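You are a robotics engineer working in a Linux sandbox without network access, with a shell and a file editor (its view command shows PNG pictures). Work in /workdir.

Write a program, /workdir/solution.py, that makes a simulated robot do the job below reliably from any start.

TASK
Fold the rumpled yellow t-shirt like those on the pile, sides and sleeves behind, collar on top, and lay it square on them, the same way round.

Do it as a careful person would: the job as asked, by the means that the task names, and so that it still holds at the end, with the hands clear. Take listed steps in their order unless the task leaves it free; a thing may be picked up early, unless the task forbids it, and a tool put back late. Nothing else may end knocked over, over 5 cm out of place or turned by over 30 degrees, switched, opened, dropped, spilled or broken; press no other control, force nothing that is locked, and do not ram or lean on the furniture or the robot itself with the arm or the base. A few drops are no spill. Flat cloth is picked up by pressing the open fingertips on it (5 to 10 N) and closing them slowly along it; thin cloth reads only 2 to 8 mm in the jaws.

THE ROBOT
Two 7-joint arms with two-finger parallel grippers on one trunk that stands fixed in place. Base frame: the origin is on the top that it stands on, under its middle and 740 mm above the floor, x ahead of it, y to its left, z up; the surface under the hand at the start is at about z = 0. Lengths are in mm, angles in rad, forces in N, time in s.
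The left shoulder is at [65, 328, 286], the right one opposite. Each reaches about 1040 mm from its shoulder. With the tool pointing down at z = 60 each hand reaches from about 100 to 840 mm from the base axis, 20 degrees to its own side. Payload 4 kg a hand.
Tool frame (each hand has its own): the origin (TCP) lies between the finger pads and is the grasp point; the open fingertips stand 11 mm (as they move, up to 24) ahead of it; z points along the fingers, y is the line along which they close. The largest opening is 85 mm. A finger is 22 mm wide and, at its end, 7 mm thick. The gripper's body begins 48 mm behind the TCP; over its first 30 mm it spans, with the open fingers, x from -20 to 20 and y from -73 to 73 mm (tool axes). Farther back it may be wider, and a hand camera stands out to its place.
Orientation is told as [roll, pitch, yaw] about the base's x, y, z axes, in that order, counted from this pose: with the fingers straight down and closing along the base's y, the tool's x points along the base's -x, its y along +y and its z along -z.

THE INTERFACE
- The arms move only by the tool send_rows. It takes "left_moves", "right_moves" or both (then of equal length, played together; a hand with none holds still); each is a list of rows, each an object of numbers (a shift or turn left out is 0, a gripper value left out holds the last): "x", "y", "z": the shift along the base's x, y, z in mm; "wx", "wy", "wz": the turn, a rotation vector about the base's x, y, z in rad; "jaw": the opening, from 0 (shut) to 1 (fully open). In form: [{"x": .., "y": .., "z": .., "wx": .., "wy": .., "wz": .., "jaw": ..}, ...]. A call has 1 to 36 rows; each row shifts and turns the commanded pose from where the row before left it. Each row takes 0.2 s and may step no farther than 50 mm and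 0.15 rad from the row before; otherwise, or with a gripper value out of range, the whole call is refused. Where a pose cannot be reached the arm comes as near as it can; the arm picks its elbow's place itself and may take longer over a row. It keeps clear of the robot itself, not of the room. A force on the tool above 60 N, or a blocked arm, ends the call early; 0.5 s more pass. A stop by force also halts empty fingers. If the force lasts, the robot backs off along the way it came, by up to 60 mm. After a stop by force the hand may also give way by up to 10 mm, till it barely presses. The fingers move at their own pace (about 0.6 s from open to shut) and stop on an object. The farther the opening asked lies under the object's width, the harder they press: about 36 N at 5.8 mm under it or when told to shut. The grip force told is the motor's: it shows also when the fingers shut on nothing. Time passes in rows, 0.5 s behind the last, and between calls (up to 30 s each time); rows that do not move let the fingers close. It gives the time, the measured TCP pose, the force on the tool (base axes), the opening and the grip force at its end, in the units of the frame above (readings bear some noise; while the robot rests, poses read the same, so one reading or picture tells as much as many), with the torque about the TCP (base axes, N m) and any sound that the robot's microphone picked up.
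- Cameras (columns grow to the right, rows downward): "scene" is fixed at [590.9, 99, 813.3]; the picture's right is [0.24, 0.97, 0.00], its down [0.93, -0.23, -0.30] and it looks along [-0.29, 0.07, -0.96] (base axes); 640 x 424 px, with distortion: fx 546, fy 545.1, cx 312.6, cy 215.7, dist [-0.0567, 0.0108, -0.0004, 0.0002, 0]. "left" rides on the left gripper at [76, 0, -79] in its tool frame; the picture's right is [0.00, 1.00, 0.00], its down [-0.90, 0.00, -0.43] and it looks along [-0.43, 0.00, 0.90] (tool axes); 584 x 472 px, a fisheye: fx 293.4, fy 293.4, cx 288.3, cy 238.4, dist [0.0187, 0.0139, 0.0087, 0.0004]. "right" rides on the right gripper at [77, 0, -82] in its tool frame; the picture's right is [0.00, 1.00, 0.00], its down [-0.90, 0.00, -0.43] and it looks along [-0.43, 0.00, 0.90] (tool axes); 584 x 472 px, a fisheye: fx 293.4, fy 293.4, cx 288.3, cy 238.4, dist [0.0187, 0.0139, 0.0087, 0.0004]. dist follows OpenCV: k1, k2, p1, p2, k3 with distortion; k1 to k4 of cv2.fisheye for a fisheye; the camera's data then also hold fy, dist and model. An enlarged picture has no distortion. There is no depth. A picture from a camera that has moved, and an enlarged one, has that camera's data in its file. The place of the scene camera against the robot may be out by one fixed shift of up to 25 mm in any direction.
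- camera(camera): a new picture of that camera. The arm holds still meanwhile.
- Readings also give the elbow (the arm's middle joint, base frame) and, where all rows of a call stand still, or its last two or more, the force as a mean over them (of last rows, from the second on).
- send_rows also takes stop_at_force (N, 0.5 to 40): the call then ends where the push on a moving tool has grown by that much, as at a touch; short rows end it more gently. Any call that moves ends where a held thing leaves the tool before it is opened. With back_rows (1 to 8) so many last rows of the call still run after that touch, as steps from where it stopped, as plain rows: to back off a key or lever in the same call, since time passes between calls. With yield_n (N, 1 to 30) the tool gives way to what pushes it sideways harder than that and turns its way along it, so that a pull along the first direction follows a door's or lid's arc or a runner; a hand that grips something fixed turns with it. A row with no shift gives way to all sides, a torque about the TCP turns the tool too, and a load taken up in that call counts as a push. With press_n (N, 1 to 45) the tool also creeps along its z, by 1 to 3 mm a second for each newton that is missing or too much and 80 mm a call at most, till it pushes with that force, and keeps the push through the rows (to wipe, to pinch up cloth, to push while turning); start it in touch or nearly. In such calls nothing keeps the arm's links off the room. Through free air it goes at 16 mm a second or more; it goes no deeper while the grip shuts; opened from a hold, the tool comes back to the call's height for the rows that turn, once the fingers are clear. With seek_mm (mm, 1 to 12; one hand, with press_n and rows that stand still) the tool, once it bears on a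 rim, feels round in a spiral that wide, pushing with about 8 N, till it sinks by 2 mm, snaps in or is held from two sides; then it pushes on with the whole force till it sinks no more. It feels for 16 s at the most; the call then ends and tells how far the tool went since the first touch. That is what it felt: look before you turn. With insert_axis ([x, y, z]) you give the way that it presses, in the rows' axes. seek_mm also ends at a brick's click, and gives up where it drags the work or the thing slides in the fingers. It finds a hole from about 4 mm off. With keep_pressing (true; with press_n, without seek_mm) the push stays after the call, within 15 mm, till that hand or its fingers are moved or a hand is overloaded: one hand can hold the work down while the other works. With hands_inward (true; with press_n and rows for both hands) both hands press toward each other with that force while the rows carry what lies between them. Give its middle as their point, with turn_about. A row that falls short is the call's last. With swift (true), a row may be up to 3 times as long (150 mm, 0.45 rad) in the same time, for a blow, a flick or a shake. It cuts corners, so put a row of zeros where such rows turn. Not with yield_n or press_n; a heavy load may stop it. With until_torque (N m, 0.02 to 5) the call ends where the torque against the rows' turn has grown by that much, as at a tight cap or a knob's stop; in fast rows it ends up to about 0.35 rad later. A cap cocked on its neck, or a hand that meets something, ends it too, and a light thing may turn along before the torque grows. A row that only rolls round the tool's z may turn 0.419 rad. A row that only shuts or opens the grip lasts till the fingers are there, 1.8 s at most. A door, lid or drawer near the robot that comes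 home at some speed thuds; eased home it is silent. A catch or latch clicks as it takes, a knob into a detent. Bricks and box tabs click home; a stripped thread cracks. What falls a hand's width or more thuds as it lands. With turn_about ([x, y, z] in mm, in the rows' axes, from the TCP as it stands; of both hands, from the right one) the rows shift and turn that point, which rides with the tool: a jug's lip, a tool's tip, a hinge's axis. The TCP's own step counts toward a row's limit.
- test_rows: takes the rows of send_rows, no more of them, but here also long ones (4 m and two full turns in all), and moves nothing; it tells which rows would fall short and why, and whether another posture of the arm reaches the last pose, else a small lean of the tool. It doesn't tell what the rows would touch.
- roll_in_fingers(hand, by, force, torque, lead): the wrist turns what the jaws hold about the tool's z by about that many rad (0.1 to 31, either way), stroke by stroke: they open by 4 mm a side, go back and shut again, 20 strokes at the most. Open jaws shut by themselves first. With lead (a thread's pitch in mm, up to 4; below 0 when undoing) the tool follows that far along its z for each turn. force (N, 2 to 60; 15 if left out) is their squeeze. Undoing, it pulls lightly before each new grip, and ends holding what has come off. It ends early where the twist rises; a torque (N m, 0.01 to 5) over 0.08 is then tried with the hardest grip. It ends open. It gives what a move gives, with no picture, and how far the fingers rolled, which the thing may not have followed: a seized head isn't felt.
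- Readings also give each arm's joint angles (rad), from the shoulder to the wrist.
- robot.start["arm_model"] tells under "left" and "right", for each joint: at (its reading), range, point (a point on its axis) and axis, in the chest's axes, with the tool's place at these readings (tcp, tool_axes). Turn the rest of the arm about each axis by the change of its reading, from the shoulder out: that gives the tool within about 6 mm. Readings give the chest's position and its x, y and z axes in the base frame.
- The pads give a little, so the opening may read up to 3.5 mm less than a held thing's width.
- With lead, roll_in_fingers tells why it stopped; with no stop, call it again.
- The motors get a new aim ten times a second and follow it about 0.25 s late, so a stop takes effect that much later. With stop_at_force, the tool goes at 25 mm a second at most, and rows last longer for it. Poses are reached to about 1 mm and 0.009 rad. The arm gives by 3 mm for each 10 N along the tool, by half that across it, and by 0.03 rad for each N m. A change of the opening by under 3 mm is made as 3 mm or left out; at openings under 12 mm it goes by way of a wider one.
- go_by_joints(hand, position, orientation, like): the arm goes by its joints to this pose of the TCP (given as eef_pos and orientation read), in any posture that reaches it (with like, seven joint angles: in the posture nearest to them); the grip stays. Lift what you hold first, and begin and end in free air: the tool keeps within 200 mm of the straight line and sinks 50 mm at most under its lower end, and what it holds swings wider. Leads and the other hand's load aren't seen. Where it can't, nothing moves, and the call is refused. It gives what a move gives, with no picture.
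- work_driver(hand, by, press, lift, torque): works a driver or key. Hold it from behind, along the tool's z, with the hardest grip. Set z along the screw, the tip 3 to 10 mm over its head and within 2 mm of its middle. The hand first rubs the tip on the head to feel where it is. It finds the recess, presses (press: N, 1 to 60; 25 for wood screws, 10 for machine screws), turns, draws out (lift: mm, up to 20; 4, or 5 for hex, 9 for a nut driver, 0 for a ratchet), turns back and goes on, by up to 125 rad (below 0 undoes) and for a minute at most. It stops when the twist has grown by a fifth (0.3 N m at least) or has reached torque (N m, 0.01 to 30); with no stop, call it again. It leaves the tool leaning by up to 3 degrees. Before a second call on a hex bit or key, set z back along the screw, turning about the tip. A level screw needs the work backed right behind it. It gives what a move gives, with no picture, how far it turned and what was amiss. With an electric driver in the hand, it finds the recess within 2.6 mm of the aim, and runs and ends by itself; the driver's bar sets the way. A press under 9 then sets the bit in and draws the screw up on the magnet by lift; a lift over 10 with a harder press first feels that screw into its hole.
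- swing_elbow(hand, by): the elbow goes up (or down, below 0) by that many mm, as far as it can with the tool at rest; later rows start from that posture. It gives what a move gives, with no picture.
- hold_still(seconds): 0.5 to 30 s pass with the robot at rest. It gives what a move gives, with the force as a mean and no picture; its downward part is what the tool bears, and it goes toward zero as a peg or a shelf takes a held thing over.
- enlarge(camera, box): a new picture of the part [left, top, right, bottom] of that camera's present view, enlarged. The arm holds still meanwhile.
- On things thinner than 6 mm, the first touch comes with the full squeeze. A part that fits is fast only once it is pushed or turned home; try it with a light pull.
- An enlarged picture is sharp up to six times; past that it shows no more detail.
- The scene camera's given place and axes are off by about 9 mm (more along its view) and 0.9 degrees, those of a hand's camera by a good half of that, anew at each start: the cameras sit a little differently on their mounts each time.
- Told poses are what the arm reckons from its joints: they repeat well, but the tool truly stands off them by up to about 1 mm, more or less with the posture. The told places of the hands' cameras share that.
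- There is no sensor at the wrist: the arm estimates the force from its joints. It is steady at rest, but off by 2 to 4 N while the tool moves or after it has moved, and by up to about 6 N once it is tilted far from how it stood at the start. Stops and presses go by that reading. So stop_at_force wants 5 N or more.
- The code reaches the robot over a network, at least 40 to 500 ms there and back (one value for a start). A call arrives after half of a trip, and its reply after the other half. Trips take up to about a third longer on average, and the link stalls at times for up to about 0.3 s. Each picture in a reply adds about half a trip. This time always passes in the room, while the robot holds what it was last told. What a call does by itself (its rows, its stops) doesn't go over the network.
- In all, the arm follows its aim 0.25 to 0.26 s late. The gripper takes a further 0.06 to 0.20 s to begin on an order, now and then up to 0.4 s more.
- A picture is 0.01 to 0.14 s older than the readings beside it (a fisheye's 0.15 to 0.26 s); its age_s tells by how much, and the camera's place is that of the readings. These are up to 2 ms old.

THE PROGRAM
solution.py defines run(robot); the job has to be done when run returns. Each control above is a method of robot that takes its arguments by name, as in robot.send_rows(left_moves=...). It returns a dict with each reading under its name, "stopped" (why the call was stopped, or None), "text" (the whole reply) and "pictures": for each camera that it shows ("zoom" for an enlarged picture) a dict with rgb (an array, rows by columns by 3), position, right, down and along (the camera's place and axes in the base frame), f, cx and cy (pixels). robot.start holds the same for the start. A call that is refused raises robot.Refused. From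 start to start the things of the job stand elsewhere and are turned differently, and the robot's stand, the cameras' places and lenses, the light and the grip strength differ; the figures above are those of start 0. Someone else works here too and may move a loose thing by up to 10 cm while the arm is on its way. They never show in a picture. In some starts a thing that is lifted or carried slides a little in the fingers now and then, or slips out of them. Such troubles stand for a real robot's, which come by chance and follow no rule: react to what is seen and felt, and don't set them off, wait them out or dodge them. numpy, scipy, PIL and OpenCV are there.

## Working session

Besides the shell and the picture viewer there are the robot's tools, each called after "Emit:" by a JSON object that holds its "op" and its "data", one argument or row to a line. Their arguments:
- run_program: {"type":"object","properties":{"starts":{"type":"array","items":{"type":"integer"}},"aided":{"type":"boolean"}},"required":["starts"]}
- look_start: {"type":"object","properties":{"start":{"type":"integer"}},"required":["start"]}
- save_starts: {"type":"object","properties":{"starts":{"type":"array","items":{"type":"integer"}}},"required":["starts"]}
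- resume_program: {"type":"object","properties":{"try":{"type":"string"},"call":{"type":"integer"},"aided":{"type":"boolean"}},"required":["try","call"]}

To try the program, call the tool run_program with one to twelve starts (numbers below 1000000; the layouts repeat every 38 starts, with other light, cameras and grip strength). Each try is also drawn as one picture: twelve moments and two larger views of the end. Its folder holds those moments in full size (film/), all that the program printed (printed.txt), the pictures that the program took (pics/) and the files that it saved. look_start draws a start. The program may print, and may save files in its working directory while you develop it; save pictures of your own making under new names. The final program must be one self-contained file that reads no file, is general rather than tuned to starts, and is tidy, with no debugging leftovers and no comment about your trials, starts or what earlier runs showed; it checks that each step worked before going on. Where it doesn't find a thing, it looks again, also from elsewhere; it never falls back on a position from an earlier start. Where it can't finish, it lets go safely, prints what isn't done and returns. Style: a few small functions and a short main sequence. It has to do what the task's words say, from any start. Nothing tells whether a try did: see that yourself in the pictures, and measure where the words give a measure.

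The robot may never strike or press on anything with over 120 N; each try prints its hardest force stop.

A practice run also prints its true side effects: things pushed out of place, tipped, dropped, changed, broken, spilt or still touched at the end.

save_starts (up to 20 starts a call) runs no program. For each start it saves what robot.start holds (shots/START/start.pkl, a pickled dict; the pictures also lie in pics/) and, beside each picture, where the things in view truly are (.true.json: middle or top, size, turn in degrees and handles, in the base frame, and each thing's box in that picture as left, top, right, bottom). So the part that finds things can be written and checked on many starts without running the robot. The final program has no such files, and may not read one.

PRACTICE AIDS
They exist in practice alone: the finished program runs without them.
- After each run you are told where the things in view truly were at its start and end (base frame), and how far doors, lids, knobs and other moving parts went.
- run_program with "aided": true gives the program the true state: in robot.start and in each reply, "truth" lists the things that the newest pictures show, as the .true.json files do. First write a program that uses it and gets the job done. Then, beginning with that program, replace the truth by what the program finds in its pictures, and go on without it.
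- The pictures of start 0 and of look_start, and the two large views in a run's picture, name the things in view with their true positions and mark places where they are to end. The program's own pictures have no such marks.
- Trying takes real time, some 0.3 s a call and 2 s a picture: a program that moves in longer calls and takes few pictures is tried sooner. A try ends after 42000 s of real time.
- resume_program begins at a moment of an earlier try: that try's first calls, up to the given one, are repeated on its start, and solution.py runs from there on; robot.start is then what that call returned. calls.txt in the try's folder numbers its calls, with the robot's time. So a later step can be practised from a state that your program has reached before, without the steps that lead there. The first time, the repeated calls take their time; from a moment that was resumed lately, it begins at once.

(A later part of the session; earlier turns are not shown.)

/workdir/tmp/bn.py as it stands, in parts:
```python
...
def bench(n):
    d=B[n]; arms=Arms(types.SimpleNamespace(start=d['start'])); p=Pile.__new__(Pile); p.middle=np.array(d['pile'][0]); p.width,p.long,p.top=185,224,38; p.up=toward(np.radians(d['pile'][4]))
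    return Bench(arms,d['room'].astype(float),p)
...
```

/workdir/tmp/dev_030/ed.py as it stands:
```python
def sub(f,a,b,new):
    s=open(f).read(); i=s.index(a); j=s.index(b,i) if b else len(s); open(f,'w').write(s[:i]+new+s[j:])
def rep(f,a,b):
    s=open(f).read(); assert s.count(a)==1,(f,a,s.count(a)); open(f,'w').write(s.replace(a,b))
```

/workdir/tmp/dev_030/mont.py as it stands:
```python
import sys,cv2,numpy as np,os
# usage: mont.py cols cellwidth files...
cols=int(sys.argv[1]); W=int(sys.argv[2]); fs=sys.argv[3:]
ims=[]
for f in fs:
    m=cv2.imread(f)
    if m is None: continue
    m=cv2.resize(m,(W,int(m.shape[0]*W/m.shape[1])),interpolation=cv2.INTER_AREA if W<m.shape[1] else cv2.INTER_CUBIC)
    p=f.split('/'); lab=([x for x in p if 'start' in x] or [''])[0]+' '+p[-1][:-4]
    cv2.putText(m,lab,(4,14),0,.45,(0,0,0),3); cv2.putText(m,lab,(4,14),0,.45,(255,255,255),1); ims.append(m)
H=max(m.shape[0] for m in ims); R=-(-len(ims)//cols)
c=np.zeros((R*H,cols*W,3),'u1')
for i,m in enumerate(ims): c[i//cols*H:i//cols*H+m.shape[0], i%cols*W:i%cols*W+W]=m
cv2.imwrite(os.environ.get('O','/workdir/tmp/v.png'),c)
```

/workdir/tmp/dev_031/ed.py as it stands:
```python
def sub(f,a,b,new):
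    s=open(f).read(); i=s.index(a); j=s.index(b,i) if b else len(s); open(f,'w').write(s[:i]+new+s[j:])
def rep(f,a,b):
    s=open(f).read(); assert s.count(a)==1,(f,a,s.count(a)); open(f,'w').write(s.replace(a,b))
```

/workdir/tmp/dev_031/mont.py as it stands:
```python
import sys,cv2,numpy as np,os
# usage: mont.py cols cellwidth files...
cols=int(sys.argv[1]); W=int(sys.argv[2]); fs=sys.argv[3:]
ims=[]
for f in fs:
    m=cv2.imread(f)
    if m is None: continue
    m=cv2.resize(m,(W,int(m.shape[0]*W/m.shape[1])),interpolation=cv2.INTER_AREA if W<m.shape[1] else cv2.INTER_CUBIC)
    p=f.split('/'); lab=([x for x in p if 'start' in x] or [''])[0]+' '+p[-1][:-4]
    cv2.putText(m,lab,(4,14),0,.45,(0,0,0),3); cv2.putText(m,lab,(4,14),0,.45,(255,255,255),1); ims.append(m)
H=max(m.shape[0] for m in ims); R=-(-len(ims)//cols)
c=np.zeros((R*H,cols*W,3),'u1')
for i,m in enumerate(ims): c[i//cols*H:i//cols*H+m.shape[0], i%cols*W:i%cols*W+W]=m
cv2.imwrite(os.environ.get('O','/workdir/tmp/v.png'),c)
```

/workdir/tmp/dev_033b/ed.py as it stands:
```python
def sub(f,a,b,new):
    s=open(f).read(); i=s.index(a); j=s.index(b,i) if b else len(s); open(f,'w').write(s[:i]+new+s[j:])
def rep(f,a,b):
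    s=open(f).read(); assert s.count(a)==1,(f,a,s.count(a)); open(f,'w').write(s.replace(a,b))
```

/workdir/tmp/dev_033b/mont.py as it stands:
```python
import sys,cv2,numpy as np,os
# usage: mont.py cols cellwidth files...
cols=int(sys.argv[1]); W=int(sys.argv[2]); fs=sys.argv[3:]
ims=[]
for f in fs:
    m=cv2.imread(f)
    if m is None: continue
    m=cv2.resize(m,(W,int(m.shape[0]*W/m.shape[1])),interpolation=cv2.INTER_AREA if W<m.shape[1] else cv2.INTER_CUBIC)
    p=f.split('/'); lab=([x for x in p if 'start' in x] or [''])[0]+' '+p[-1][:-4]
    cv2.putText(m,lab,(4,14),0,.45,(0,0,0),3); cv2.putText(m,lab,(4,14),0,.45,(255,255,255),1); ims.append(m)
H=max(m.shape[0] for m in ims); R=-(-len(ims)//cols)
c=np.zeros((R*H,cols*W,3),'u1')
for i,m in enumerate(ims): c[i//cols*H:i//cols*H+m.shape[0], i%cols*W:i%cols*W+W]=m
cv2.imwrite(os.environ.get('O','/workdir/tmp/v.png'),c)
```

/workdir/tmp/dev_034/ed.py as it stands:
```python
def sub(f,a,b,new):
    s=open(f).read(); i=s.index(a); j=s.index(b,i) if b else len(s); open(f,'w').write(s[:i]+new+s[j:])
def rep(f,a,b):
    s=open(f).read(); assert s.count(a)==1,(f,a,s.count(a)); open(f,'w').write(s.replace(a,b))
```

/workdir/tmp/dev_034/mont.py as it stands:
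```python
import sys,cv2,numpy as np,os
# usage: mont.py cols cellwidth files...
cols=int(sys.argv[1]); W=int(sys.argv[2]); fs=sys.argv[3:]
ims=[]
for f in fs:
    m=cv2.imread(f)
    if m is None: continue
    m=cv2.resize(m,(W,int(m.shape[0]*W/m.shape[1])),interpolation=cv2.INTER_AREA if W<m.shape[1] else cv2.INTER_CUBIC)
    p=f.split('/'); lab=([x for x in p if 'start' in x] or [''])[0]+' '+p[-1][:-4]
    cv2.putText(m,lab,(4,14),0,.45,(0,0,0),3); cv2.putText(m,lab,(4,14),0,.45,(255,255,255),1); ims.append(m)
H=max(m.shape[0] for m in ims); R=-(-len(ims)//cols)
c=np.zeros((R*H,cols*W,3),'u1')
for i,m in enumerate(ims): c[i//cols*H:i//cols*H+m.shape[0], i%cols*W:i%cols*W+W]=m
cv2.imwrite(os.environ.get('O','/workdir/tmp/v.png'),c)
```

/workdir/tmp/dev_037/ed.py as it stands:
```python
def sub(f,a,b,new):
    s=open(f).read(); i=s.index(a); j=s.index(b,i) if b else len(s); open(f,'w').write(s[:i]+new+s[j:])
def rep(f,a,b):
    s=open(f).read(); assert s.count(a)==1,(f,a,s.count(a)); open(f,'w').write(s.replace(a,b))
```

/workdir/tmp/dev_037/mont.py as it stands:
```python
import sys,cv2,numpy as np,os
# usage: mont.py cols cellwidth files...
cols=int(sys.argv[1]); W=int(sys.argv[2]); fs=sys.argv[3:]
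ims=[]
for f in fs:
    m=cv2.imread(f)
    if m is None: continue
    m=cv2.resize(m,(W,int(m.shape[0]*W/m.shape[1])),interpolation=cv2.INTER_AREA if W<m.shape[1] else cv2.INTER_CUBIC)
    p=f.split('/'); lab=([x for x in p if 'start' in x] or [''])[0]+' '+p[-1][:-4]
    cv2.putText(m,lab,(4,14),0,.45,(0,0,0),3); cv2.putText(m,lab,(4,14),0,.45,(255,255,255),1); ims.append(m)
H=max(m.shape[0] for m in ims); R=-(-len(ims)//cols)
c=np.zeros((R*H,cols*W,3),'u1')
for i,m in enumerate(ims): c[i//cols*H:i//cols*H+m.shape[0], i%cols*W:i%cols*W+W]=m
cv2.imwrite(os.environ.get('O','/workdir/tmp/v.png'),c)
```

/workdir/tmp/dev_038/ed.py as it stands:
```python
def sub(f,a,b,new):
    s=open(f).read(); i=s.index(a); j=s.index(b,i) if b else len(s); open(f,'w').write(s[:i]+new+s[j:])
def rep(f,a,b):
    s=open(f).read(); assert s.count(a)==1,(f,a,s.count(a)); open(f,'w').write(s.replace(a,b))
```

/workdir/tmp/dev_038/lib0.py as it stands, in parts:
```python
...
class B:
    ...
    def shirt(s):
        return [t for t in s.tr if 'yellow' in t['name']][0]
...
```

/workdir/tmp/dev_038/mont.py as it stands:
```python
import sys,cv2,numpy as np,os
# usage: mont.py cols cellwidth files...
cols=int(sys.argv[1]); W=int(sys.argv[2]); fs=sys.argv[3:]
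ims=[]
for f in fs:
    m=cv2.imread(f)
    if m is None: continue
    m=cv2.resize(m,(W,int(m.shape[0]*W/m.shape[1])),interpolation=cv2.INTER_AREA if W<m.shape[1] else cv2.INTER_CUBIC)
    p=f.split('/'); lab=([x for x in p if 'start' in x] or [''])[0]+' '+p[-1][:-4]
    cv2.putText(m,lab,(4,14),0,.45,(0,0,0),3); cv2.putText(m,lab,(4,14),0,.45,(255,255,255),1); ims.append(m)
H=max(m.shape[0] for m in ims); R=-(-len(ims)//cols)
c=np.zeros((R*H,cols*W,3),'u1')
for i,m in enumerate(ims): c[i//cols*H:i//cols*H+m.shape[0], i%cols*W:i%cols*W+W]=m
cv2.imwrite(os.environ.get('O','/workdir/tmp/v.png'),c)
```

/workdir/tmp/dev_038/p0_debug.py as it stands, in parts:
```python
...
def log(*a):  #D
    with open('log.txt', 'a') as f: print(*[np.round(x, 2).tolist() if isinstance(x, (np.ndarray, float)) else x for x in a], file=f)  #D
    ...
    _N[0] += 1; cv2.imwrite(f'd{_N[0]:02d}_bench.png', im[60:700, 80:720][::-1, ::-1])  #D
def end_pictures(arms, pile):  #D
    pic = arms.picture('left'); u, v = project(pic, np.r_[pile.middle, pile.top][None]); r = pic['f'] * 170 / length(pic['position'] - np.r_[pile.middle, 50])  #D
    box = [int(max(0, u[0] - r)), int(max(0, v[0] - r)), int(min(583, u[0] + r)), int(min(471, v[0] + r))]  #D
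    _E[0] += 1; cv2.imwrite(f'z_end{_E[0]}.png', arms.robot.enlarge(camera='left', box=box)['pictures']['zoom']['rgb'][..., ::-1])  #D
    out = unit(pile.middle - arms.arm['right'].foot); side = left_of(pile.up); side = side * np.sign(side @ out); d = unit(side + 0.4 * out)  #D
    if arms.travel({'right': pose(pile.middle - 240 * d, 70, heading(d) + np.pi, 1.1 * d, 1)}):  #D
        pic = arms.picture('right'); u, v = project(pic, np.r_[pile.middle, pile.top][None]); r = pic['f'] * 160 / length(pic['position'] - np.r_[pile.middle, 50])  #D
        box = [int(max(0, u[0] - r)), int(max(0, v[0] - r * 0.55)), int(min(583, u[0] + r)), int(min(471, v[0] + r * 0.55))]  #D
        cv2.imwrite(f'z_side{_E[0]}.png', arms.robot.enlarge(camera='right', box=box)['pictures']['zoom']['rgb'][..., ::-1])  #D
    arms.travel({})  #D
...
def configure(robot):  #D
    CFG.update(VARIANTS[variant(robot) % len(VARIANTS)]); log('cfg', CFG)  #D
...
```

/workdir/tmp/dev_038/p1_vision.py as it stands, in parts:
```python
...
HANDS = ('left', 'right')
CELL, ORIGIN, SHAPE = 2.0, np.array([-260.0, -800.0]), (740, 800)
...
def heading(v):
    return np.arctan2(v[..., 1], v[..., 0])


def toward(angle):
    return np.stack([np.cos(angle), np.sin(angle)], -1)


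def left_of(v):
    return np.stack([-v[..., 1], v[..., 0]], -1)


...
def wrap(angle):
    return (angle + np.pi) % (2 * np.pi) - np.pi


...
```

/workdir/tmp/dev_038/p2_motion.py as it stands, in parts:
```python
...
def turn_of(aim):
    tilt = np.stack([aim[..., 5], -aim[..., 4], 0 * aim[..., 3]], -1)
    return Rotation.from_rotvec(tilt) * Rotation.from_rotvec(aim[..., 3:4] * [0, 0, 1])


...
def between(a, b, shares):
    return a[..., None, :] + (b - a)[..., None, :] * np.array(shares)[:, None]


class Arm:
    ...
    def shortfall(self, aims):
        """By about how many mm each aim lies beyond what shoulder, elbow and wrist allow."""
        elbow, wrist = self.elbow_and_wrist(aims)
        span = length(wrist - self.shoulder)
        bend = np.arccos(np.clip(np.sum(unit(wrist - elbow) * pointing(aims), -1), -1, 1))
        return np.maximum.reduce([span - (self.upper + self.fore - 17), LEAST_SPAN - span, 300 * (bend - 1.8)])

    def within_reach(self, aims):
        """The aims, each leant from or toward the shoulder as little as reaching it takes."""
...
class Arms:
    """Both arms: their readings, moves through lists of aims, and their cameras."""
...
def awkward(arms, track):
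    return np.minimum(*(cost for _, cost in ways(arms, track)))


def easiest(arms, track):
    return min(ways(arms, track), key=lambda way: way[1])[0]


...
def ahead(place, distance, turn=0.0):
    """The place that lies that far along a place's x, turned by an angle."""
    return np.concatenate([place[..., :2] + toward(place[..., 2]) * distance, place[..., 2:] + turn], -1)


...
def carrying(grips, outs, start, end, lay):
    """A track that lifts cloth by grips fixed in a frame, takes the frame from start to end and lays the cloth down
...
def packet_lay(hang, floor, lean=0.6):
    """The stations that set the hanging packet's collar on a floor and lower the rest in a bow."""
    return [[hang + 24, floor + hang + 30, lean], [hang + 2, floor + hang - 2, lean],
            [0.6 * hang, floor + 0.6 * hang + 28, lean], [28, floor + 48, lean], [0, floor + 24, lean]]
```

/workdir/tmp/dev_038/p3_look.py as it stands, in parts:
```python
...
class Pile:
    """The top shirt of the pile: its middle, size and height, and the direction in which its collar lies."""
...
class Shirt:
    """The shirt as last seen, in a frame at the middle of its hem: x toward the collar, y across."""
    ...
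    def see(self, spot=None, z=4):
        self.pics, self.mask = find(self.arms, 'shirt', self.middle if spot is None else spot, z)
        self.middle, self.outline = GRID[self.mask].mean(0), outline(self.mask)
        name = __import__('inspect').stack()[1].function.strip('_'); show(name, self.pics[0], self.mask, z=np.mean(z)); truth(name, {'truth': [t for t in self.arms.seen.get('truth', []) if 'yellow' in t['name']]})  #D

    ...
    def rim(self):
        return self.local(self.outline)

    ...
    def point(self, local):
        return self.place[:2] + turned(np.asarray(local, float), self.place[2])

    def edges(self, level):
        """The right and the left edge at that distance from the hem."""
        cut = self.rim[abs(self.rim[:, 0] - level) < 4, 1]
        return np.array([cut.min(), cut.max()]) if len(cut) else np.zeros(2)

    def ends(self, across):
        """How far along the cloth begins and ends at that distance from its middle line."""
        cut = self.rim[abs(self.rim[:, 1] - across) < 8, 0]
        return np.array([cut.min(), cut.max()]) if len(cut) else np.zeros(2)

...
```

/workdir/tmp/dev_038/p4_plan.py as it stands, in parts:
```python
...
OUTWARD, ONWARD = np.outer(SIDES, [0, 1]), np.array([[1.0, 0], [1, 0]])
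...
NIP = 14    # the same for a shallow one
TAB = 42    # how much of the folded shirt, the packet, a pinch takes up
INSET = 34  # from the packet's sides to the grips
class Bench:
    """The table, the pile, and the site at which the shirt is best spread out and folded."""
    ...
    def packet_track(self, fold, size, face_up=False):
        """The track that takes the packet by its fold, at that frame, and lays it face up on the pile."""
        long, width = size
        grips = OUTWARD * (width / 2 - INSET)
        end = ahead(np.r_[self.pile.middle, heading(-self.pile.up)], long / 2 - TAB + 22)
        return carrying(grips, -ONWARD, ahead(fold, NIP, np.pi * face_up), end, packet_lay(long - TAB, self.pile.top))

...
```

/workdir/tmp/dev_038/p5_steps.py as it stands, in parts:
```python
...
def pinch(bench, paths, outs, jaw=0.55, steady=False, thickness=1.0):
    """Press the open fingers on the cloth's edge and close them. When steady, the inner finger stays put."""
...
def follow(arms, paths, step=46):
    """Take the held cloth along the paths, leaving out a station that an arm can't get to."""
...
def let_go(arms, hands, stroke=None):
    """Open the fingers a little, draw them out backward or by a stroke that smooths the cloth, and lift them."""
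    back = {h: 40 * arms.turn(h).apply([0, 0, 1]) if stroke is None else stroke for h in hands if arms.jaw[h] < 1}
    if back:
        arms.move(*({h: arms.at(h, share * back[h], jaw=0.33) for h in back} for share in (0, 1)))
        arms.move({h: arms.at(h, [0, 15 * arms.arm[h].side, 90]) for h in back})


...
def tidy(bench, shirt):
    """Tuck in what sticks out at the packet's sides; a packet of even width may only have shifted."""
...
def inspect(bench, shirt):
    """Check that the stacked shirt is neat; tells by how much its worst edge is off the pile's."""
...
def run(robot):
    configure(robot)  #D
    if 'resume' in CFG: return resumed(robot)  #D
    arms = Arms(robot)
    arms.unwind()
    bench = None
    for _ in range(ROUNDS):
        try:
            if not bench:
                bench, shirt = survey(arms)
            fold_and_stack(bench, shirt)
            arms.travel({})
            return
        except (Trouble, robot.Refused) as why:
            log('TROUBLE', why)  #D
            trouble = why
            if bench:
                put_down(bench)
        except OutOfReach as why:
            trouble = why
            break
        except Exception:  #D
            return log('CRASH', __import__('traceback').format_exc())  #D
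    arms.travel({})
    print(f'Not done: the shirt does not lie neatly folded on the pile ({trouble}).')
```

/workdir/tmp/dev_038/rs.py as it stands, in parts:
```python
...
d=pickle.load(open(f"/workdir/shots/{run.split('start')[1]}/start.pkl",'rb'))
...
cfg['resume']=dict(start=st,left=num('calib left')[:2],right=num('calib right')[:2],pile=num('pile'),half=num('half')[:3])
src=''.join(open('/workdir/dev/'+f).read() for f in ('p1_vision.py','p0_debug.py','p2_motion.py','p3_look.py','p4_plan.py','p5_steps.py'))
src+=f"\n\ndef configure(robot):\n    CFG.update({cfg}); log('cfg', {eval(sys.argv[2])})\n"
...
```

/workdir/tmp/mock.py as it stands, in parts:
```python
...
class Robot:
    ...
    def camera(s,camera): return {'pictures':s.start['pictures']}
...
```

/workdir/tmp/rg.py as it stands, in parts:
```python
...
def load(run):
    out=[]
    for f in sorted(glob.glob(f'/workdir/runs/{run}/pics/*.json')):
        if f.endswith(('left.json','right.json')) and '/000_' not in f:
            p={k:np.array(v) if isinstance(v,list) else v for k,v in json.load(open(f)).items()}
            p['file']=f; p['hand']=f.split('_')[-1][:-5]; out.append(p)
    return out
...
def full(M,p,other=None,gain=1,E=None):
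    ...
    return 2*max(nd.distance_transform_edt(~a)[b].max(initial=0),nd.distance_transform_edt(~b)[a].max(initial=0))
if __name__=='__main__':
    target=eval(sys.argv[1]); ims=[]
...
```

```bash
cd /workdir/tmp; python3 - <<'E'
import numpy as np
D=np.load('sh.npy'); X=np.r_[D[:,[3,4,8]],D[:,[5,6,8]]]; y=np.r_[D[:,9],D[:,10]]
for A in (np.c_[np.ones(len(y)),X[:,0]-.6],np.c_[np.ones(len(y)),X[:,0]-.6,abs(X[:,1])],np.c_[np.ones(len(y)),X[:,0]-.6,X[:,2]+95]):
    c=np.linalg.lstsq(A,y,rcond=None)[0]; print(c.round(1),(y-A@c).std().round(1),y.std().round(1))
E
cat ../dev/rs.py ../dev/callno.py; grep -nE "^(half|packet|pile|calib|place)" ../runs/037_start328/log.txt | cut -c1-170; grep -n -A8 "^half" ../runs/037_start328/log.txt | cut -c1-60
cat > l24.py <<'E'
import sys,pickle,numpy as np
exec(''.join(open('/workdir/dev/'+f).read() for f in ('p1_vision.py','p0_debug.py','p2_motion.py','p3_look.py','p4_plan.py','p5_steps.py')))
np.set_printoptions(suppress=True,linewidth=200,precision=2)
import types
arms=Arms(types.SimpleNamespace(start=pickle.load(open('/workdir/shots/328/start.pkl','rb'))))
b=Bench.__new__(Bench); b.arms=arms; b.pile=arms.pile=p=Pile.__new__(Pile); p.middle=np.array([981.,-189]); p.width,p.long,p.top=185,224,36; p.up=toward(np.radians(92.5))
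def rep(track):
    paths=easiest(arms,track); print('cost',awkward(arms,track))
    for h,P in paths.items(): print(h); print(np.c_[P[:,:4],P[:,4:6]@p.up,P[:,4:6]@left_of(p.up),arms.arm[h].shortfall(P)][[0,4,5,6,7,8]])
if __name__=='__main__':
    print(vars(arms.arm['left'])); rep(b.packet_track(np.array([472,-105,-2.6]),(229,180)))
E
python3 l24.py; for s in 24 328; do python3 -c "
import pickle;d=pickle.load(open('/workdir/shots/$s/start.pkl','rb'));print(d['chest position'])"; done; grep -h "^pile" ../runs/*_start24/log.txt ../runs/*_start13/log.txt | cut -c1-60 | head -20
```

```text
[-110.   18.] 7.5 9.4
[-110.6   19.8    3.2] 7.5 9.4
[-110.1   18.2    0.2] 7.5 9.4
import sys,pickle,re,numpy as np
# rs.py 016_start12 "dict(...)" -> solution.py that resumes at the carry
run=sys.argv[1]; cfg=eval(sys.argv[2]); L=open(f'/workdir/runs/{run}/log.txt').read().split('\n')
num=lambda k:[float(x) for x in re.findall(r'-?\d+\.?\d*',[l for l in L if l.startswith(k)][-1])]
d=pickle.load(open(f"/workdir/shots/{run.split('start')[1]}/start.pkl",'rb'))
import json
st=json.loads(json.dumps({k:d[k] for k in ('arm_model','chest position')},default=lambda a:a.tolist()))
cfg['resume']=dict(start=st,left=num('calib left')[:2],right=num('calib right')[:2],pile=num('pile'),half=num('half')[:3])
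src=''.join(open('/workdir/dev/'+f).read() for f in ('p1_vision.py','p0_debug.py','p2_motion.py','p3_look.py','p4_plan.py','p5_steps.py'))
src+=f"\n\ndef configure(robot):\n    CFG.update({cfg}); log('cfg', {eval(sys.argv[2])})\n"
open('/workdir/solution.py','w').write(src)
import sys,re
for run in sys.argv[1:]:
    L=open(f'/workdir/runs/{run}/log.txt').read(); t=re.search(r'let_go\S* t=(\S+)',L[L.index('\nhalf'):]).group(1)
    print(run,t,[l[:60] for l in open(f'/workdir/runs/{run}/calls.txt') if t in l[:40]])
15:calib 2155 [4.64, -3.75, 2.63, -6.42, -4.61, 0.22, 2.95, -3.73, -11.08, -1.16, -7.87, -0.79] [0.92, 2.53]
17:pile [981.83, -189.01] 184.6 222.98 36.0 92.39
18:place [622.15, 28.74, -141.29] room 0.0 total 260.45
34:place [467.26, 19.52, 168.84] room 0.0 total 0.26
44:pile [982.12, -188.92] 184.0 224.28 36.0 93.22
82:half [632.52, 53.46, -140.84] [[36.0, -58.0], [41.38, 58.0]] [[358.38, -58.0], [358.38, 58.0]] 0.0
94:packet [465.32, -82.78, -140.84] [-5.93, -104.58] [240.39, 109.29] [[-70.0, -73.0, -76.0, -80.0, -84.0, -88.0, -92.0, -95.0, -98.0, -102.0], [105.0, 109.0, 105.0, 103.
95:packet [477.12, -105.4, -152.73] [-0.0, -91.21] [231.57, 92.92] [[4.0, 228.0], [-0.0, 219.0], [7.0, 221.0]]
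97:pile [981.35, -188.85] 184.62 224.07 36.0 93.24
117:place [217.33, 8.82, -61.48] room 0.0 total 208.03
127:place [217.33, 8.82, -61.48] room 0.0 total 208.03
137:place [217.33, 8.82, -61.48] room 0.0 total 208.03
147:place [217.33, 8.82, -61.48] room 0.0 total 208.03
157:place [217.33, 8.82, -61.48] room 0.0 total 208.03
167:place [217.33, 8.82, -61.48] room 0.0 total 208.03
177:place [217.33, 8.82, -61.48] room 0.0 total 208.03
187:place [217.33, 8.82, -61.48] room 0.0 total 208.03
197:place [217.33, 8.82, -61.48] room 0.0 total 208.03
207:place [217.33, 8.82, -61.48] room 0.0 total 208.03
82:half [632.52, 53.46, -140.84] [[36.0, -58.0], [41.38, 58.
83-track fold 1.3 left: [567.98, 75.68, 5.0, -0.84, 0.0, 0.0
84-  travel[36] t=242.8 r=1643 l:[586, 92, 130] F[-1, -1, 1]
85-  travel[2] t=244.0 r=1645 l:[586, 92, 130] F[-1, -1, 1] 
86-  pinch[3] t=245.6 r=1654 l:[585, 91, 29] F[0, -1, 0] w47
87-  pinch[16] t=249.6 r=1739 l:[569, 76, 29] F[1, 0, 7] w4.
88-  follow[12] t=253.2 r=1811 l:[309, -133, 44] F[-1, -1, 1
89-  let_go[3] t=255.0 r=1842 l:[270, -165, 53] F[0, -2, -1]
90-  let_go[2] t=257.4 r=1854 l:[270, -150, 143] F[-2, -2, 0
{'shoulder': array([ 60. , 330.2, 285.8]), 'foot': array([ 60. , 330.2]), 'side': np.float64(1.0), 'upper': np.float64(420.7927399563828), 'fore': np.float64(314.40141539121606), 'hand': np.float64(333.5007269781446)}
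cost 281.777947622205
left
[[ 431.14  -64.23    5.     -1.03    0.      0.   -174.05]
 [ 919.97  -75.05  253.      0.04    0.02   -1.11   -4.85]
 [ 920.93  -97.03  221.      0.04   -0.02   -1.12   -2.71]
 [ 924.28 -173.76  176.2     0.04   -0.22   -1.28   -2.88]
 [ 927.95 -257.88   84.      0.04   -0.41   -1.36   43.63]
 [ 929.18 -285.85   60.      0.04   -0.44   -1.34   64.36]]
right
[[ 488.87 -160.2     5.      2.11    0.      0.   -202.19]
 [1031.87  -70.17  253.      3.19    0.85   -1.15   -0.45]
 [1032.82  -92.15  221.      3.19    0.82   -1.13   -1.14]
 [1036.17 -168.87  176.2     3.19    0.73   -1.09   -0.9 ]
 [1039.85 -252.99   84.      3.19    0.64   -1.2    -0.98]
 [1041.07 -280.97   60.      3.19    0.61   -1.3     0.84]]
[0.0, 0.1, 285.8]
[0.0, 0.2, 285.8]
pile [984.55, -186.8] 184.09 222.59 36.0 92.54
pile [984.1, -187.33] 184.6 223.31 36.0 92.39
pile [985.07, -186.17] 183.58 223.16 36.0 93.37
pile [986.95, -187.71] 186.76 219.98 32.0 92.39
pile [984.53, -187.57] 183.68 220.93 36.0 92.86
pile [985.16, -187.88] 184.28 222.0 36.0 93.18
pile [985.53, -187.4] 182.61 222.07 36.0 93.42
pile [879.25, -191.05] 182.87 222.6 36.0 92.34
pile [881.99, -191.87] 182.59 221.62 36.0 92.94
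pile [880.62, -191.57] 184.96 221.56 36.0 91.25
pile [881.61, -191.95] 182.38 221.65 36.0 92.79
pile [882.4, -190.98] 183.88 223.53 36.0 92.86
pile [881.19, -190.79] 182.88 223.23 36.0 92.86
pile [882.6, -191.64] 183.0 222.17 36.0 93.43
pile [881.18, -191.21] 183.22 223.36 36.0 92.49
pile [881.99, -191.74] 182.6 221.7 36.0 93.01
pile [881.93, -191.86] 182.28 222.22 36.0 93.27
pile [881.48, -190.72] 183.28 224.45 36.0 93.58
pile [880.05, -191.0] 182.6 223.81 36.0 93.01
pile [881.39, -190.34] 182.36 223.98 36.0 93.73
```

```bash
cd /workdir; for s in 317 89; do grep -A9 "^carry" runs/037_start$s/log.txt | grep -E "track|follow|let_go|pinch" | cut -c1-260; done; python3 - <<'E'
import glob,re,numpy as np
for f in sorted(glob.glob('/workdir/runs/03[47]*/log.txt')):
    for l in open(f):
        F=[np.linalg.norm(eval(m)) for m in re.findall(r' F(\[.*?\])',l)]
        if F and max(F)>14: print(f[14:27],l[:170].rstrip())
E
python3 dev/mont.py 2 640 $(ls runs/038_start422/film/0[25]*.png)
```

```text
track stack 11.29 left: [401.25, 23.01, 8.84, -1.14, 0.13, -0.46, 0.0] -> [821.77, -292.04, 60.0, 0.21, 1.11, -0.33, 0.0] right: [434.75, -97.81, 8.24, 1.84, 0.11, -0.39, 0.0] -> [947.0, -286.07, 60.0, 3.19, 0.65, 0.63, 0.0]
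  pinch[3] t=291.1 r=1841 l:[398, 33, 31] F[1, 0, 1] w42.9 q-1.0,2.1 r:[432, -88, 32] F[0, -2, 5] w42.4 q-0.1,-2.5
  pinch[9] t=299.3 r=2010 l:[398, 32, 32] F[0, -2, 9] w6.7 q-1.0,2.1 r:[432, -88, 33] F[0, 0, 7] w3.2 q-0.1,-2.5
  follow[36] t=308.2 r=2185 l:[799, -188, 176] F[1, 1, 0] w6.1 q-0.7,1.6 r:[929, -200, 175] F[-1, 0, 1] w3.2 q-1.1,0.2
  follow[6] t=310.4 r=2233 l:[803, -283, 71] F[2, 4, 2] w6.1 q-0.4,1.0 r:[933, -301, 72] F[-1, 3, 3] w3.2 q-1.1,0.4
  let_go[4] t=313.4 r=2294 l:[802, -326, 69] F[0, 3, 1] w28.0 q-0.4,0.6 r:[934, -344, 79] F[-1, -1, -1] w28.0 q-1.1,0.5
  let_go[3] t=314.8 r=2309 l:[802, -310, 157] F[0, 2, -2] w28.0 q-0.3,0.5 r:[934, -360, 168] F[0, -1, -1] w28.0 q-1.1,0.4
track stack 18.98 left: [400.98, 49.82, 8.84, -1.06, 0.23, -0.42, 0.0] -> [852.61, -298.9, 60.0, 0.19, 1.28, -0.51, 0.0] right: [458.79, -54.24, 8.84, 2.08, 0.23, -0.42, 0.0] -> [969.48, -276.28, 60.0, 3.33, 0.73, 0.64, 0.0]
  pinch[3] t=734.0 r=5213 l:[395, 59, 32] F[0, -1, 5] w43.2 q0.1,2.8 r:[454, -44, 32] F[2, -1, 6] w43.2 q-0.1,-2.4
  pinch[9] t=738.2 r=5274 l:[397, 59, 33] F[1, 0, 8] w7.2 q0.1,2.8 r:[454, -43, 34] F[2, -1, 9] w6.1 q-0.1,-2.4
  follow[36] t=747.4 r=5390 l:[812, -198, 170] F[2, 1, -2] w6.4 q-0.6,1.6 r:[936, -198, 171] F[-1, 1, 0] w5.1 q-1.2,0.3
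  follow[7] t=749.9 r=5433 l:[831, -288, 69] F[2, 4, 5] w6.4 q-0.4,0.4 r:[954, -290, 74] F[-2, 3, 5] w5.1 q-1.2,0.6
  let_go[3] t=752.9 r=5484 l:[835, -307, 72] F[1, 5, 4] w28.0 q-0.5,0.9 r:[958, -316, 74] F[0, 0, -1] w28.0 q-1.2,0.6 left hand out of reach, approached as far as the arm can: row 2 (row 2: joint 4 at its end (1 is at the shoulder); short by 6.0 mm and 0.0 rad
  let_go[3] t=754.6 r=5502 l:[833, -291, 159] F[1, 2, -2] w28.5 q-0.4,0.6 r:[957, -332, 164] F[1, 0, -1] w28.0 q-1.2,0.5
track stack 13.4 left: [402.29, 31.97, 8.84, -1.06, 0.24, -0.42, 0.0] -> [829.11, -287.27, 60.0, 0.06, 1.13, -0.34, 0.0] right: [458.84, -68.47, 8.12, 2.08, 0.19, -0.34, 0.0] -> [944.17, -280.5, 60.0, 3.2, 0.61, 0.64, 0.0]
  pinch[3] t=278.9 r=1724 l:[397, 42, 32] F[0, 1, 4] w43.2 q0.2,2.7 r:[454, -60, 32] F[0, -2, 5] w43.2 q-0.1,-2.3
  pinch[9] t=287.8 r=1957 l:[398, 41, 33] F[0, 0, 8] w7.2 q0.2,2.7 r:[455, -60, 33] F[-1, 0, 8] w8.0 q-0.1,-2.3
  follow[36] t=296.9 r=2159 l:[804, -239, 111] F[4, 1, -2] w6.4 q-0.5,1.5 r:[929, -250, 114] F[0, 5, -1] w6.8 q-1.1,0.3
  follow[3] t=298.2 r=2195 l:[809, -279, 73] F[4, 4, 6] w6.4 q-0.3,1.1 r:[931, -293, 74] F[-2, 6, 2] w7.2 q-1.1,0.4
  let_go[4] t=301.3 r=2261 l:[810, -323, 72] F[2, 4, 4] w28.4 q-0.4,0.9 r:[933, -339, 80] F[2, 3, 2] w28.4 q-1.1,0.5
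  let_go[3] t=303.7 r=2283 l:[807, -309, 155] F[3, 1, -1] w28.4 q-0.3,0.6 r:[932, -353, 169] F[1, 4, 1] w28.4 q-1.1,0.4
034_start89/l   follow[4] t=589.9 r=3733 l:[508, -210, 34] F[-1, 1, 2] w3.2 q-0.3,0.5 r:[236, -241, 37] F[0, 4, 21] w4.0 q-0.1,1.1
037_start306/   follow[5] t=528.0 r=4643 l:[144, -121, 36] F[8, 4, 11] w4.8 q-2.4,0.8 r:[502, -108, 30] F[-7, -1, 0] w4.4 q0.0,1.2
037_start328/   travel[3] t=437.7 r=2327 l:[892, -113, 161] F[-9, 10, -1] w46.7 q-0.6,2.3 r:[999, -148, 174] F[8, -12, 2] w47.1 q-0.1,-0.0 right hand out of reach, approached as far as
037_start328/   travel[3] t=557.2 r=2451 l:[894, -112, 159] F[-8, 9, -2] w46.7 q-0.6,2.3 r:[997, -148, 174] F[7, -13, 3] w47.1 q-0.1,-0.1 right hand out of reach, approached as far as
```

View /workdir/tmp/v.png

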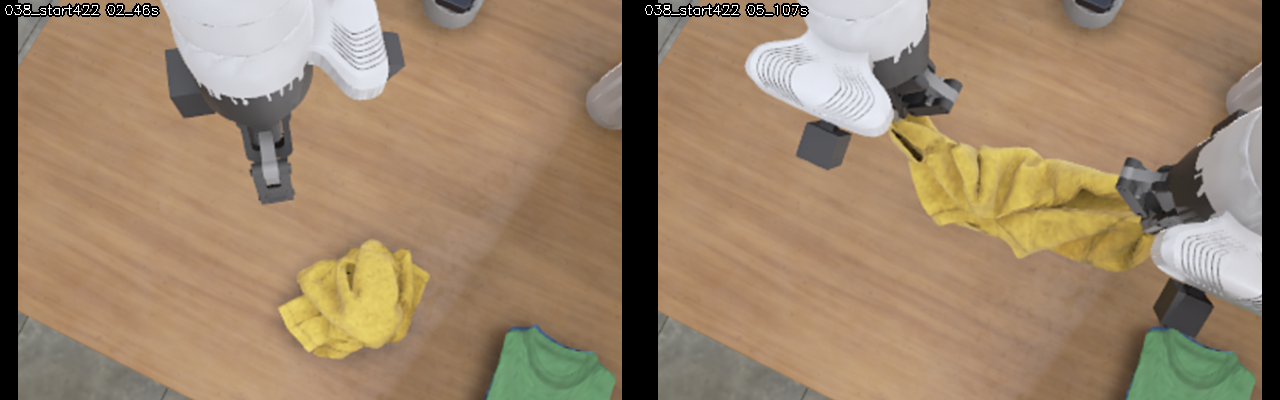

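```bash
cd /workdir; cmp solution.py tmp/final_038.py && echo same; diff -rq dev tmp/dev_038; python3 dev/callno.py 037_start328 037_start89; grep -n -B12 -A3 "t=589.9" runs/034_start89/log.txt | cut -c1-230
```

```text
same
037_start328 255.0 ['97 255.0 s send_rows\n']
037_start89 241.6 ['97 241.6 s send_rows\n']
233-  travel[13] t=556.9 r=3511 l:[390, 380, 400] F[2, 1, 2] w85.2 q0.9,0.2 r:[390, -379, 400] F[0, 2, 1] w85.2 q0.4,0.2
234-  travel[13] t=565.5 r=3517 l:[303, 173, 129] F[1, 2, 2] w47.2 q-0.2,-0.7 r:[317, -112, 129] F[0, 1, -1] w47.2 q-0.3,-0.6
235-  pinch[3] t=566.9 r=3522 l:[305, 173, 28] F[1, 1, 1] w47.2 q-0.1,-0.8 r:[317, -113, 30] F[1, 1, 1] w47.2 q-0.2,-0.7
236-  pinch[16] t=570.8 r=3564 l:[304, 151, 26] F[1, 3, 8] w3.6 q-0.1,-0.9 r:[312, -91, 30] F[2, -2, 8] w4.4 q-0.2,-0.7
237-  follow[3] t=572.1 r=3577 l:[304, 149, 129] F[0, 2, 1] w3.6 q-0.2,-0.8 r:[310, -90, 127] F[-1, -1, -2] w4.4 q-0.3,-0.7
238-  lift_taut[1] t=573.3 r=3586 l:[305, 159, 130] F[1, 0, 2] w3.6 q-0.2,-0.7 r:[311, -100, 130] F[0, 1, -2] w4.4 q-0.3,-0.6
239-  hold_up[7] t=575.4 r=3603 l:[450, 130, 399] F[1, 2, 1] w3.6 q-0.2,-0.5 r:[450, -129, 400] F[0, 1, 1] w4.4 q-0.2,-0.5
240-  hold_up[1] t=577.5 r=3619 l:[450, 151, 400] F[2, -2, 1] w3.2 q-0.2,-0.5 r:[451, -149, 400] F[0, 3, 0] w4.4 q-0.2,-0.5 stopped in row 1 (right hand): the force on the tool changed by as much as was asked; the commanded pose n
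241-  hold_up[1] t=578.4 r=3627 l:[450, 140, 399] F[1, 1, 1] w3.2 q-0.2,-0.5 r:[450, -141, 400] F[0, -1, -3] w4.4 q-0.2,-0.5
242-place [339.85, -12.91, -82.38] room 0.0 total 2.77
243-way 1 False 281.39
244-  follow[36] t=588.4 r=3717 l:[500, -154, 159] F[-1, 1, 2] w3.2 q-0.4,0.5 r:[224, -190, 158] F[2, 1, 0] w4.4 q-0.2,1.0
245:  follow[4] t=589.9 r=3733 l:[508, -210, 34] F[-1, 1, 2] w3.2 q-0.3,0.5 r:[236, -241, 37] F[0, 4, 21] w4.0 q-0.1,1.1
246-  let_go[2] t=592.9 r=3770 l:[507, -209, 72] F[2, 2, 1] w28.1 q-0.3,0.5 r:[242, -240, 70] F[0, 0, -2] w28.4 q-0.1,1.1
247-  let_go[2] t=594.0 r=3778 l:[507, -195, 163] F[0, 3, 0] w28.1 q-0.3,0.5 r:[242, -255, 160] F[1, -1, -1] w28.1 q-0.1,1.3
248-  travel[27] t=600.2 r=3786 l:[257, 115, 425] F[1, 2, 2] w85.2 q-0.4,-0.1 r:[173, -314, 446] F[1, 2, 1] w85.2 q-0.0,-0.0
```

```bash
cd /workdir/dev; cat > rs.py <<'E'
import sys,pickle,re,json,numpy as np
# rs.py 037_start328 "dict(...)" -> solution.py that resumes at the carry
run=sys.argv[1]; cfg=eval(sys.argv[2]); L=open(f'/workdir/runs/{run}/log.txt').read().split('\n')
num=lambda k,i=0:[float(x) for x in re.findall(r'-?\d+\.?\d*',[l for l in L if l.startswith(k)][i])]
s=int(run.split('start')[1]); import os
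d=pickle.load(open(f"/workdir/shots/{s if os.path.exists(f'/workdir/shots/{s}') else s%38}/start.pkl",'rb'))
st=json.loads(json.dumps({k:d[k] for k in ('arm_model','chest position')},default=lambda a:a.tolist()))
cfg['resume']=dict(start=st,left=num('calib')[1:7],right=num('calib')[7:13],pile=num('pile',1),half=num('half')[:3])
src=''.join(open('/workdir/dev/'+f).read() for f in ('p1_vision.py','p0_debug.py','p2_motion.py','p3_look.py','p4_plan.py','p5_steps.py','x_far.py'))
src+=f"\n\ndef configure(robot):\n    CFG.update({cfg}); log('cfg', {eval(sys.argv[2])})\n"
open('/workdir/solution.py','w').write(src)
E
cat > x_far.py <<'E'


def resumed(robot):
    R = CFG['resume']; robot.start.update(R['start']); arms = Arms(robot)
    for h in HANDS: arms.camera_error[h] = np.array(R[h])
    b = Bench.__new__(Bench); b.arms = arms; b.room_map = np.full(SHAPE, 500.); b.pile = arms.pile = p = Pile.__new__(Pile); arms.table = b.room_map > 0
    p.middle = np.array(R['pile'][:2]); p.width, p.long, p.top = R['pile'][2:5]; p.up = toward(np.radians(R['pile'][5])); b.check_pile = lambda s: 0
    b.half, b.long = 0.85 * p.width, 1.92 * p.long
    s = Shirt.__new__(Shirt); s.arms = arms; s.place = np.array(R['half']) / [1, 1, 57.3]; s.see(s.point([320, 0]), 10); s.place = ahead(s.place, s.ends(0)[0])
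    try:
        tidy(b, s)
        globals()[CFG.get('how', 'stack')](b, s)
        inspect(b, s)
    except Exception:
        log('CRASH', __import__('traceback').format_exc())


def camera_z(path):
    return path[:, 2] + turn_of(path).apply([-76, 0, 103])[:, 2]


def far_paths(bench, start, long, width):
    arms, pile = bench.arms, bench.pile
    far = np.sign(left_of(-pile.up) @ pile.middle)
    grips = OUTWARD * (width / 2 - INSET) + [0, -far * CFG.get('near', 16)]
    end = ahead(np.r_[pile.middle - CFG.get('short', 6) * far * left_of(-pile.up), heading(-pile.up)], long / 2 - TAB + 22)
    paths = easiest(arms, carrying(grips, -ONWARD, ahead(start, NIP), end, packet_lay(long - TAB, pile.top)))
    for hand, path in paths.items():
        arm = arms.arm[hand]
        across = toward(np.linspace(start[2], start[2] + wrap(end[2] - start[2]), 4)[[0, 0, 1, 2, 3]] + np.pi / 2)
        lean = np.clip(0.6 * path[-1, 4:6] @ across[-1], -CFG.get('fore', 0.48), CFG.get('fore', 0.48))
        path[:4, 4:6] += lean * across[:4]; path[0, 2] += 8 * abs(lean)
        for i in range(5, len(path)):
            way = arm.within_reach(np.linspace(path[i - 1], path[i], 40))
            ok = (arm.shortfall(way) < CFG.get('margin', 8)) & (camera_z(way) > 30); ok[0] = True
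            path[i] = way[np.flatnonzero(ok)[-1]]
            if not ok[-1]:
                path[i:] = path[i]; break
    return paths


def measure(shirt):
    across = np.arange(-60, 61, 15)
    slope, crease = np.polyfit(across, [shirt.ends(y)[0] for y in across], 1)
    long = shirt.rim[:, 0].max() - crease
    right, left = np.median([shirt.edges(crease + share * long) for share in (0.15, 0.3, 0.45, 0.6, 0.75)], 0)
    return np.r_[shirt.point([crease, (right + left) / 2]), shirt.place[2] - np.arctan(slope) / 2], long, left - right


def snap(arms, tag):
    _N[0] += 1
    for c in ('scene', *HANDS):
        cv2.imwrite(f'q{_N[0]:02d}_{tag}_{c}.png', arms.robot.camera(camera=c)['pictures'][c]['rgb'][..., ::-1])


def far_a(bench, shirt):
    arms = bench.arms
    paths = far_paths(bench, *measure(shirt)); log('paths', *[(h, p.round(2).tolist()) for h, p in paths.items()])
    pinch(bench, paths, ONWARD, jaw=0.5, thickness=3)
    follow(arms, paths, 30); snap(arms, 'down')
    let_go(arms, ['left']); snap(arms, 'left')
    let_go(arms, ['right'], np.r_[-45 * bench.pile.up, 8])
E
cd ../tmp; cat > l24b.py <<'E'
exec(open('l24.py').read().split("if __name__")[0]); exec(open('/workdir/dev/x_far.py').read())
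CFG.update(eval(sys.argv[1]))
print(camera_z(np.array([[852.6,-298.9,60,.19,1.28,-.51,0],[829.11, -287.27, 60.0, 0.06, 1.13, -0.34, 0.0]])))
for h,P in globals()[sys.argv[2]](b,np.array([477,-105,-2.665]),229,180).items(): print(h); print(np.c_[P[:,:4],P[:,4:6]@p.up,P[:,4:6]@left_of(p.up),arms.arm[h].shortfall(P),camera_z(P)])
E
python3 l24b.py "{}" far_paths; sed -n 96,100p ../runs/037_start328/calls.txt
```

```text
[16.92 33.28]
left
[[ 431.53  -47.45    8.84   -1.09   -0.44   -0.2  -123.84   65.11]
 [ 431.53  -47.45  268.     -1.05   -0.44   -0.2  -213.19  324.3 ]
 [ 578.64  -51.37  268.     -0.71   -0.19   -0.49 -158.84  322.53]
 [ 733.49  -62.01  268.     -0.34   -0.06   -0.99 -142.58  263.42]
 [ 897.99  -76.01  253.      0.04    0.04   -1.03   -4.71  240.31]
 [ 898.95  -97.99  221.      0.04    0.01   -1.04   -3.67  207.08]
 [ 902.3  -174.72  176.2     0.04   -0.17   -1.17   -3.22  145.82]
 [ 904.94 -235.11  110.01    0.04   -0.42   -1.38    7.44   51.08]
 [ 904.94 -235.11  110.01    0.04   -0.42   -1.38    7.44   51.08]]
right
[[ 482.91 -146.97    8.84    2.05   -0.44   -0.2  -214.06  135.3 ]
 [ 482.91 -146.97  268.      2.05   -0.44   -0.2  -122.54  394.46]
 [ 663.22 -124.79  268.      2.43   -0.19   -0.49 -136.16  392.24]
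 [ 839.24  -98.9   268.      2.81    0.25   -0.84 -127.32  379.61]
 [1009.89  -71.13  253.      3.19    0.83   -1.     -3.03  337.28]
 [1010.85  -93.11  221.      3.19    0.8    -0.98   -3.45  308.22]
 [1014.2  -169.83  176.2     3.19    0.72   -0.94   -0.43  271.11]
 [1017.87 -253.95   84.      3.19    0.64   -1.     -2.25  182.23]
 [1019.09 -281.93   60.      3.19    0.61   -1.02   -0.79  158.94]]
96 253.2 s send_rows
97 255.0 s send_rows
98 257.4 s send_rows
99 265.4 s send_rows
100 267.6 s go_by_joints
```

```bash
cd /workdir/dev; python3 - <<'E'
from ed import *
f='x_far.py'
sub(f,"        for i in range(5, len(path)):","def measure",'''    fine = {h: arms.arm[h].within_reach(between(p[5:-1], p[6:], np.linspace(0, 1, 21)[1:])) for h, p in paths.items()}
    ok = np.all([(arms.arm[h].shortfall(p) < CFG.get('margin', 8)).ravel() & (camera_z(p.reshape(-1, 7)) > 30) for h, p in fine.items()], 0)
    i, j = divmod(np.flatnonzero(ok)[-1], 20)
    rest = paths['right'][5 + i:]
    paths = {h: np.vstack([p[:6 + i], fine[h][i, j]]) for h, p in paths.items()}
    return {**paths, 'rest': rest}


''')
rep(f,"    pinch(bench, paths, ONWARD","    rest = paths.pop('rest')\n    pinch(bench, paths, ONWARD")
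rep(f,"    let_go(arms, ['right'],","    follow(arms, {'right': rest}, 30)\n    let_go(arms, ['right'],")
E
cd ../tmp; sed -i 's/arms.arm\[h\].shortfall(P),camera/arms.arm.get(h,arms.arm["right"]).shortfall(P),camera/' l24b.py; python3 l24b.py "{}" far_paths | tail -14; cd ../dev; python3 rs.py 037_start328 "dict(how='far_a')"
```

```text
 [ 904.87 -233.6   111.66    0.04   -0.41   -1.38    6.38   53.18]]
right
[[ 482.91 -146.97    8.84    2.05   -0.44   -0.2  -214.06  135.3 ]
 [ 482.91 -146.97  268.      2.05   -0.44   -0.2  -122.54  394.46]
 [ 663.22 -124.79  268.      2.43   -0.19   -0.49 -136.16  392.24]
 [ 839.24  -98.9   268.      2.81    0.25   -0.84 -127.32  379.61]
 [1009.89  -71.13  253.      3.19    0.83   -1.     -3.03  337.28]
 [1010.85  -93.11  221.      3.19    0.8    -0.98   -3.45  308.22]
 [1014.2  -169.83  176.2     3.19    0.72   -0.94   -0.43  271.11]
 [1016.77 -228.72  111.66    3.19    0.66   -0.98   -3.67  209.  ]]
rest
[[1014.2  -169.83  176.2     3.19    0.72   -0.94   -0.43  271.11]
 [1017.87 -253.95   84.      3.19    0.64   -1.     -2.25  182.23]
 [1019.09 -281.93   60.      3.19    0.61   -1.02   -0.79  158.94]]
```

Emit:
{"op": "resume_program", "data": {
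  "try": "037_start328",
  "call": 98,
  "aided": true
}}

```text
start 328: the program ran to its end; ended at 346 s after 36 calls; force stops 0; side effects: none; picture: runs/039_start328/film.png
truly, at the start (base frame, mm): yellow t-shirt middle [602.0, -162.0, 32.0], its own corners (two of the hem, then the upper outer ends) [[569.0, -90.0, 1.0], [603.0, -155.0, 1.0], [528.0, -244.0, 1.0], [654.0, -83.0, 1.0]], the middle of its top edge [611.0, -248.0, 5.0], 21% lying open
truly, at the end (base frame, mm): yellow t-shirt middle [991.0, -197.0, 54.0], its own corners (two of the hem, then the upper outer ends) [[915.0, -152.0, 48.0], [1091.0, -171.0, 39.0], [1038.0, -170.0, 51.0], [975.0, -141.0, 50.0]], the middle of its top edge [1004.0, -66.0, 28.0], 33% lying open
```

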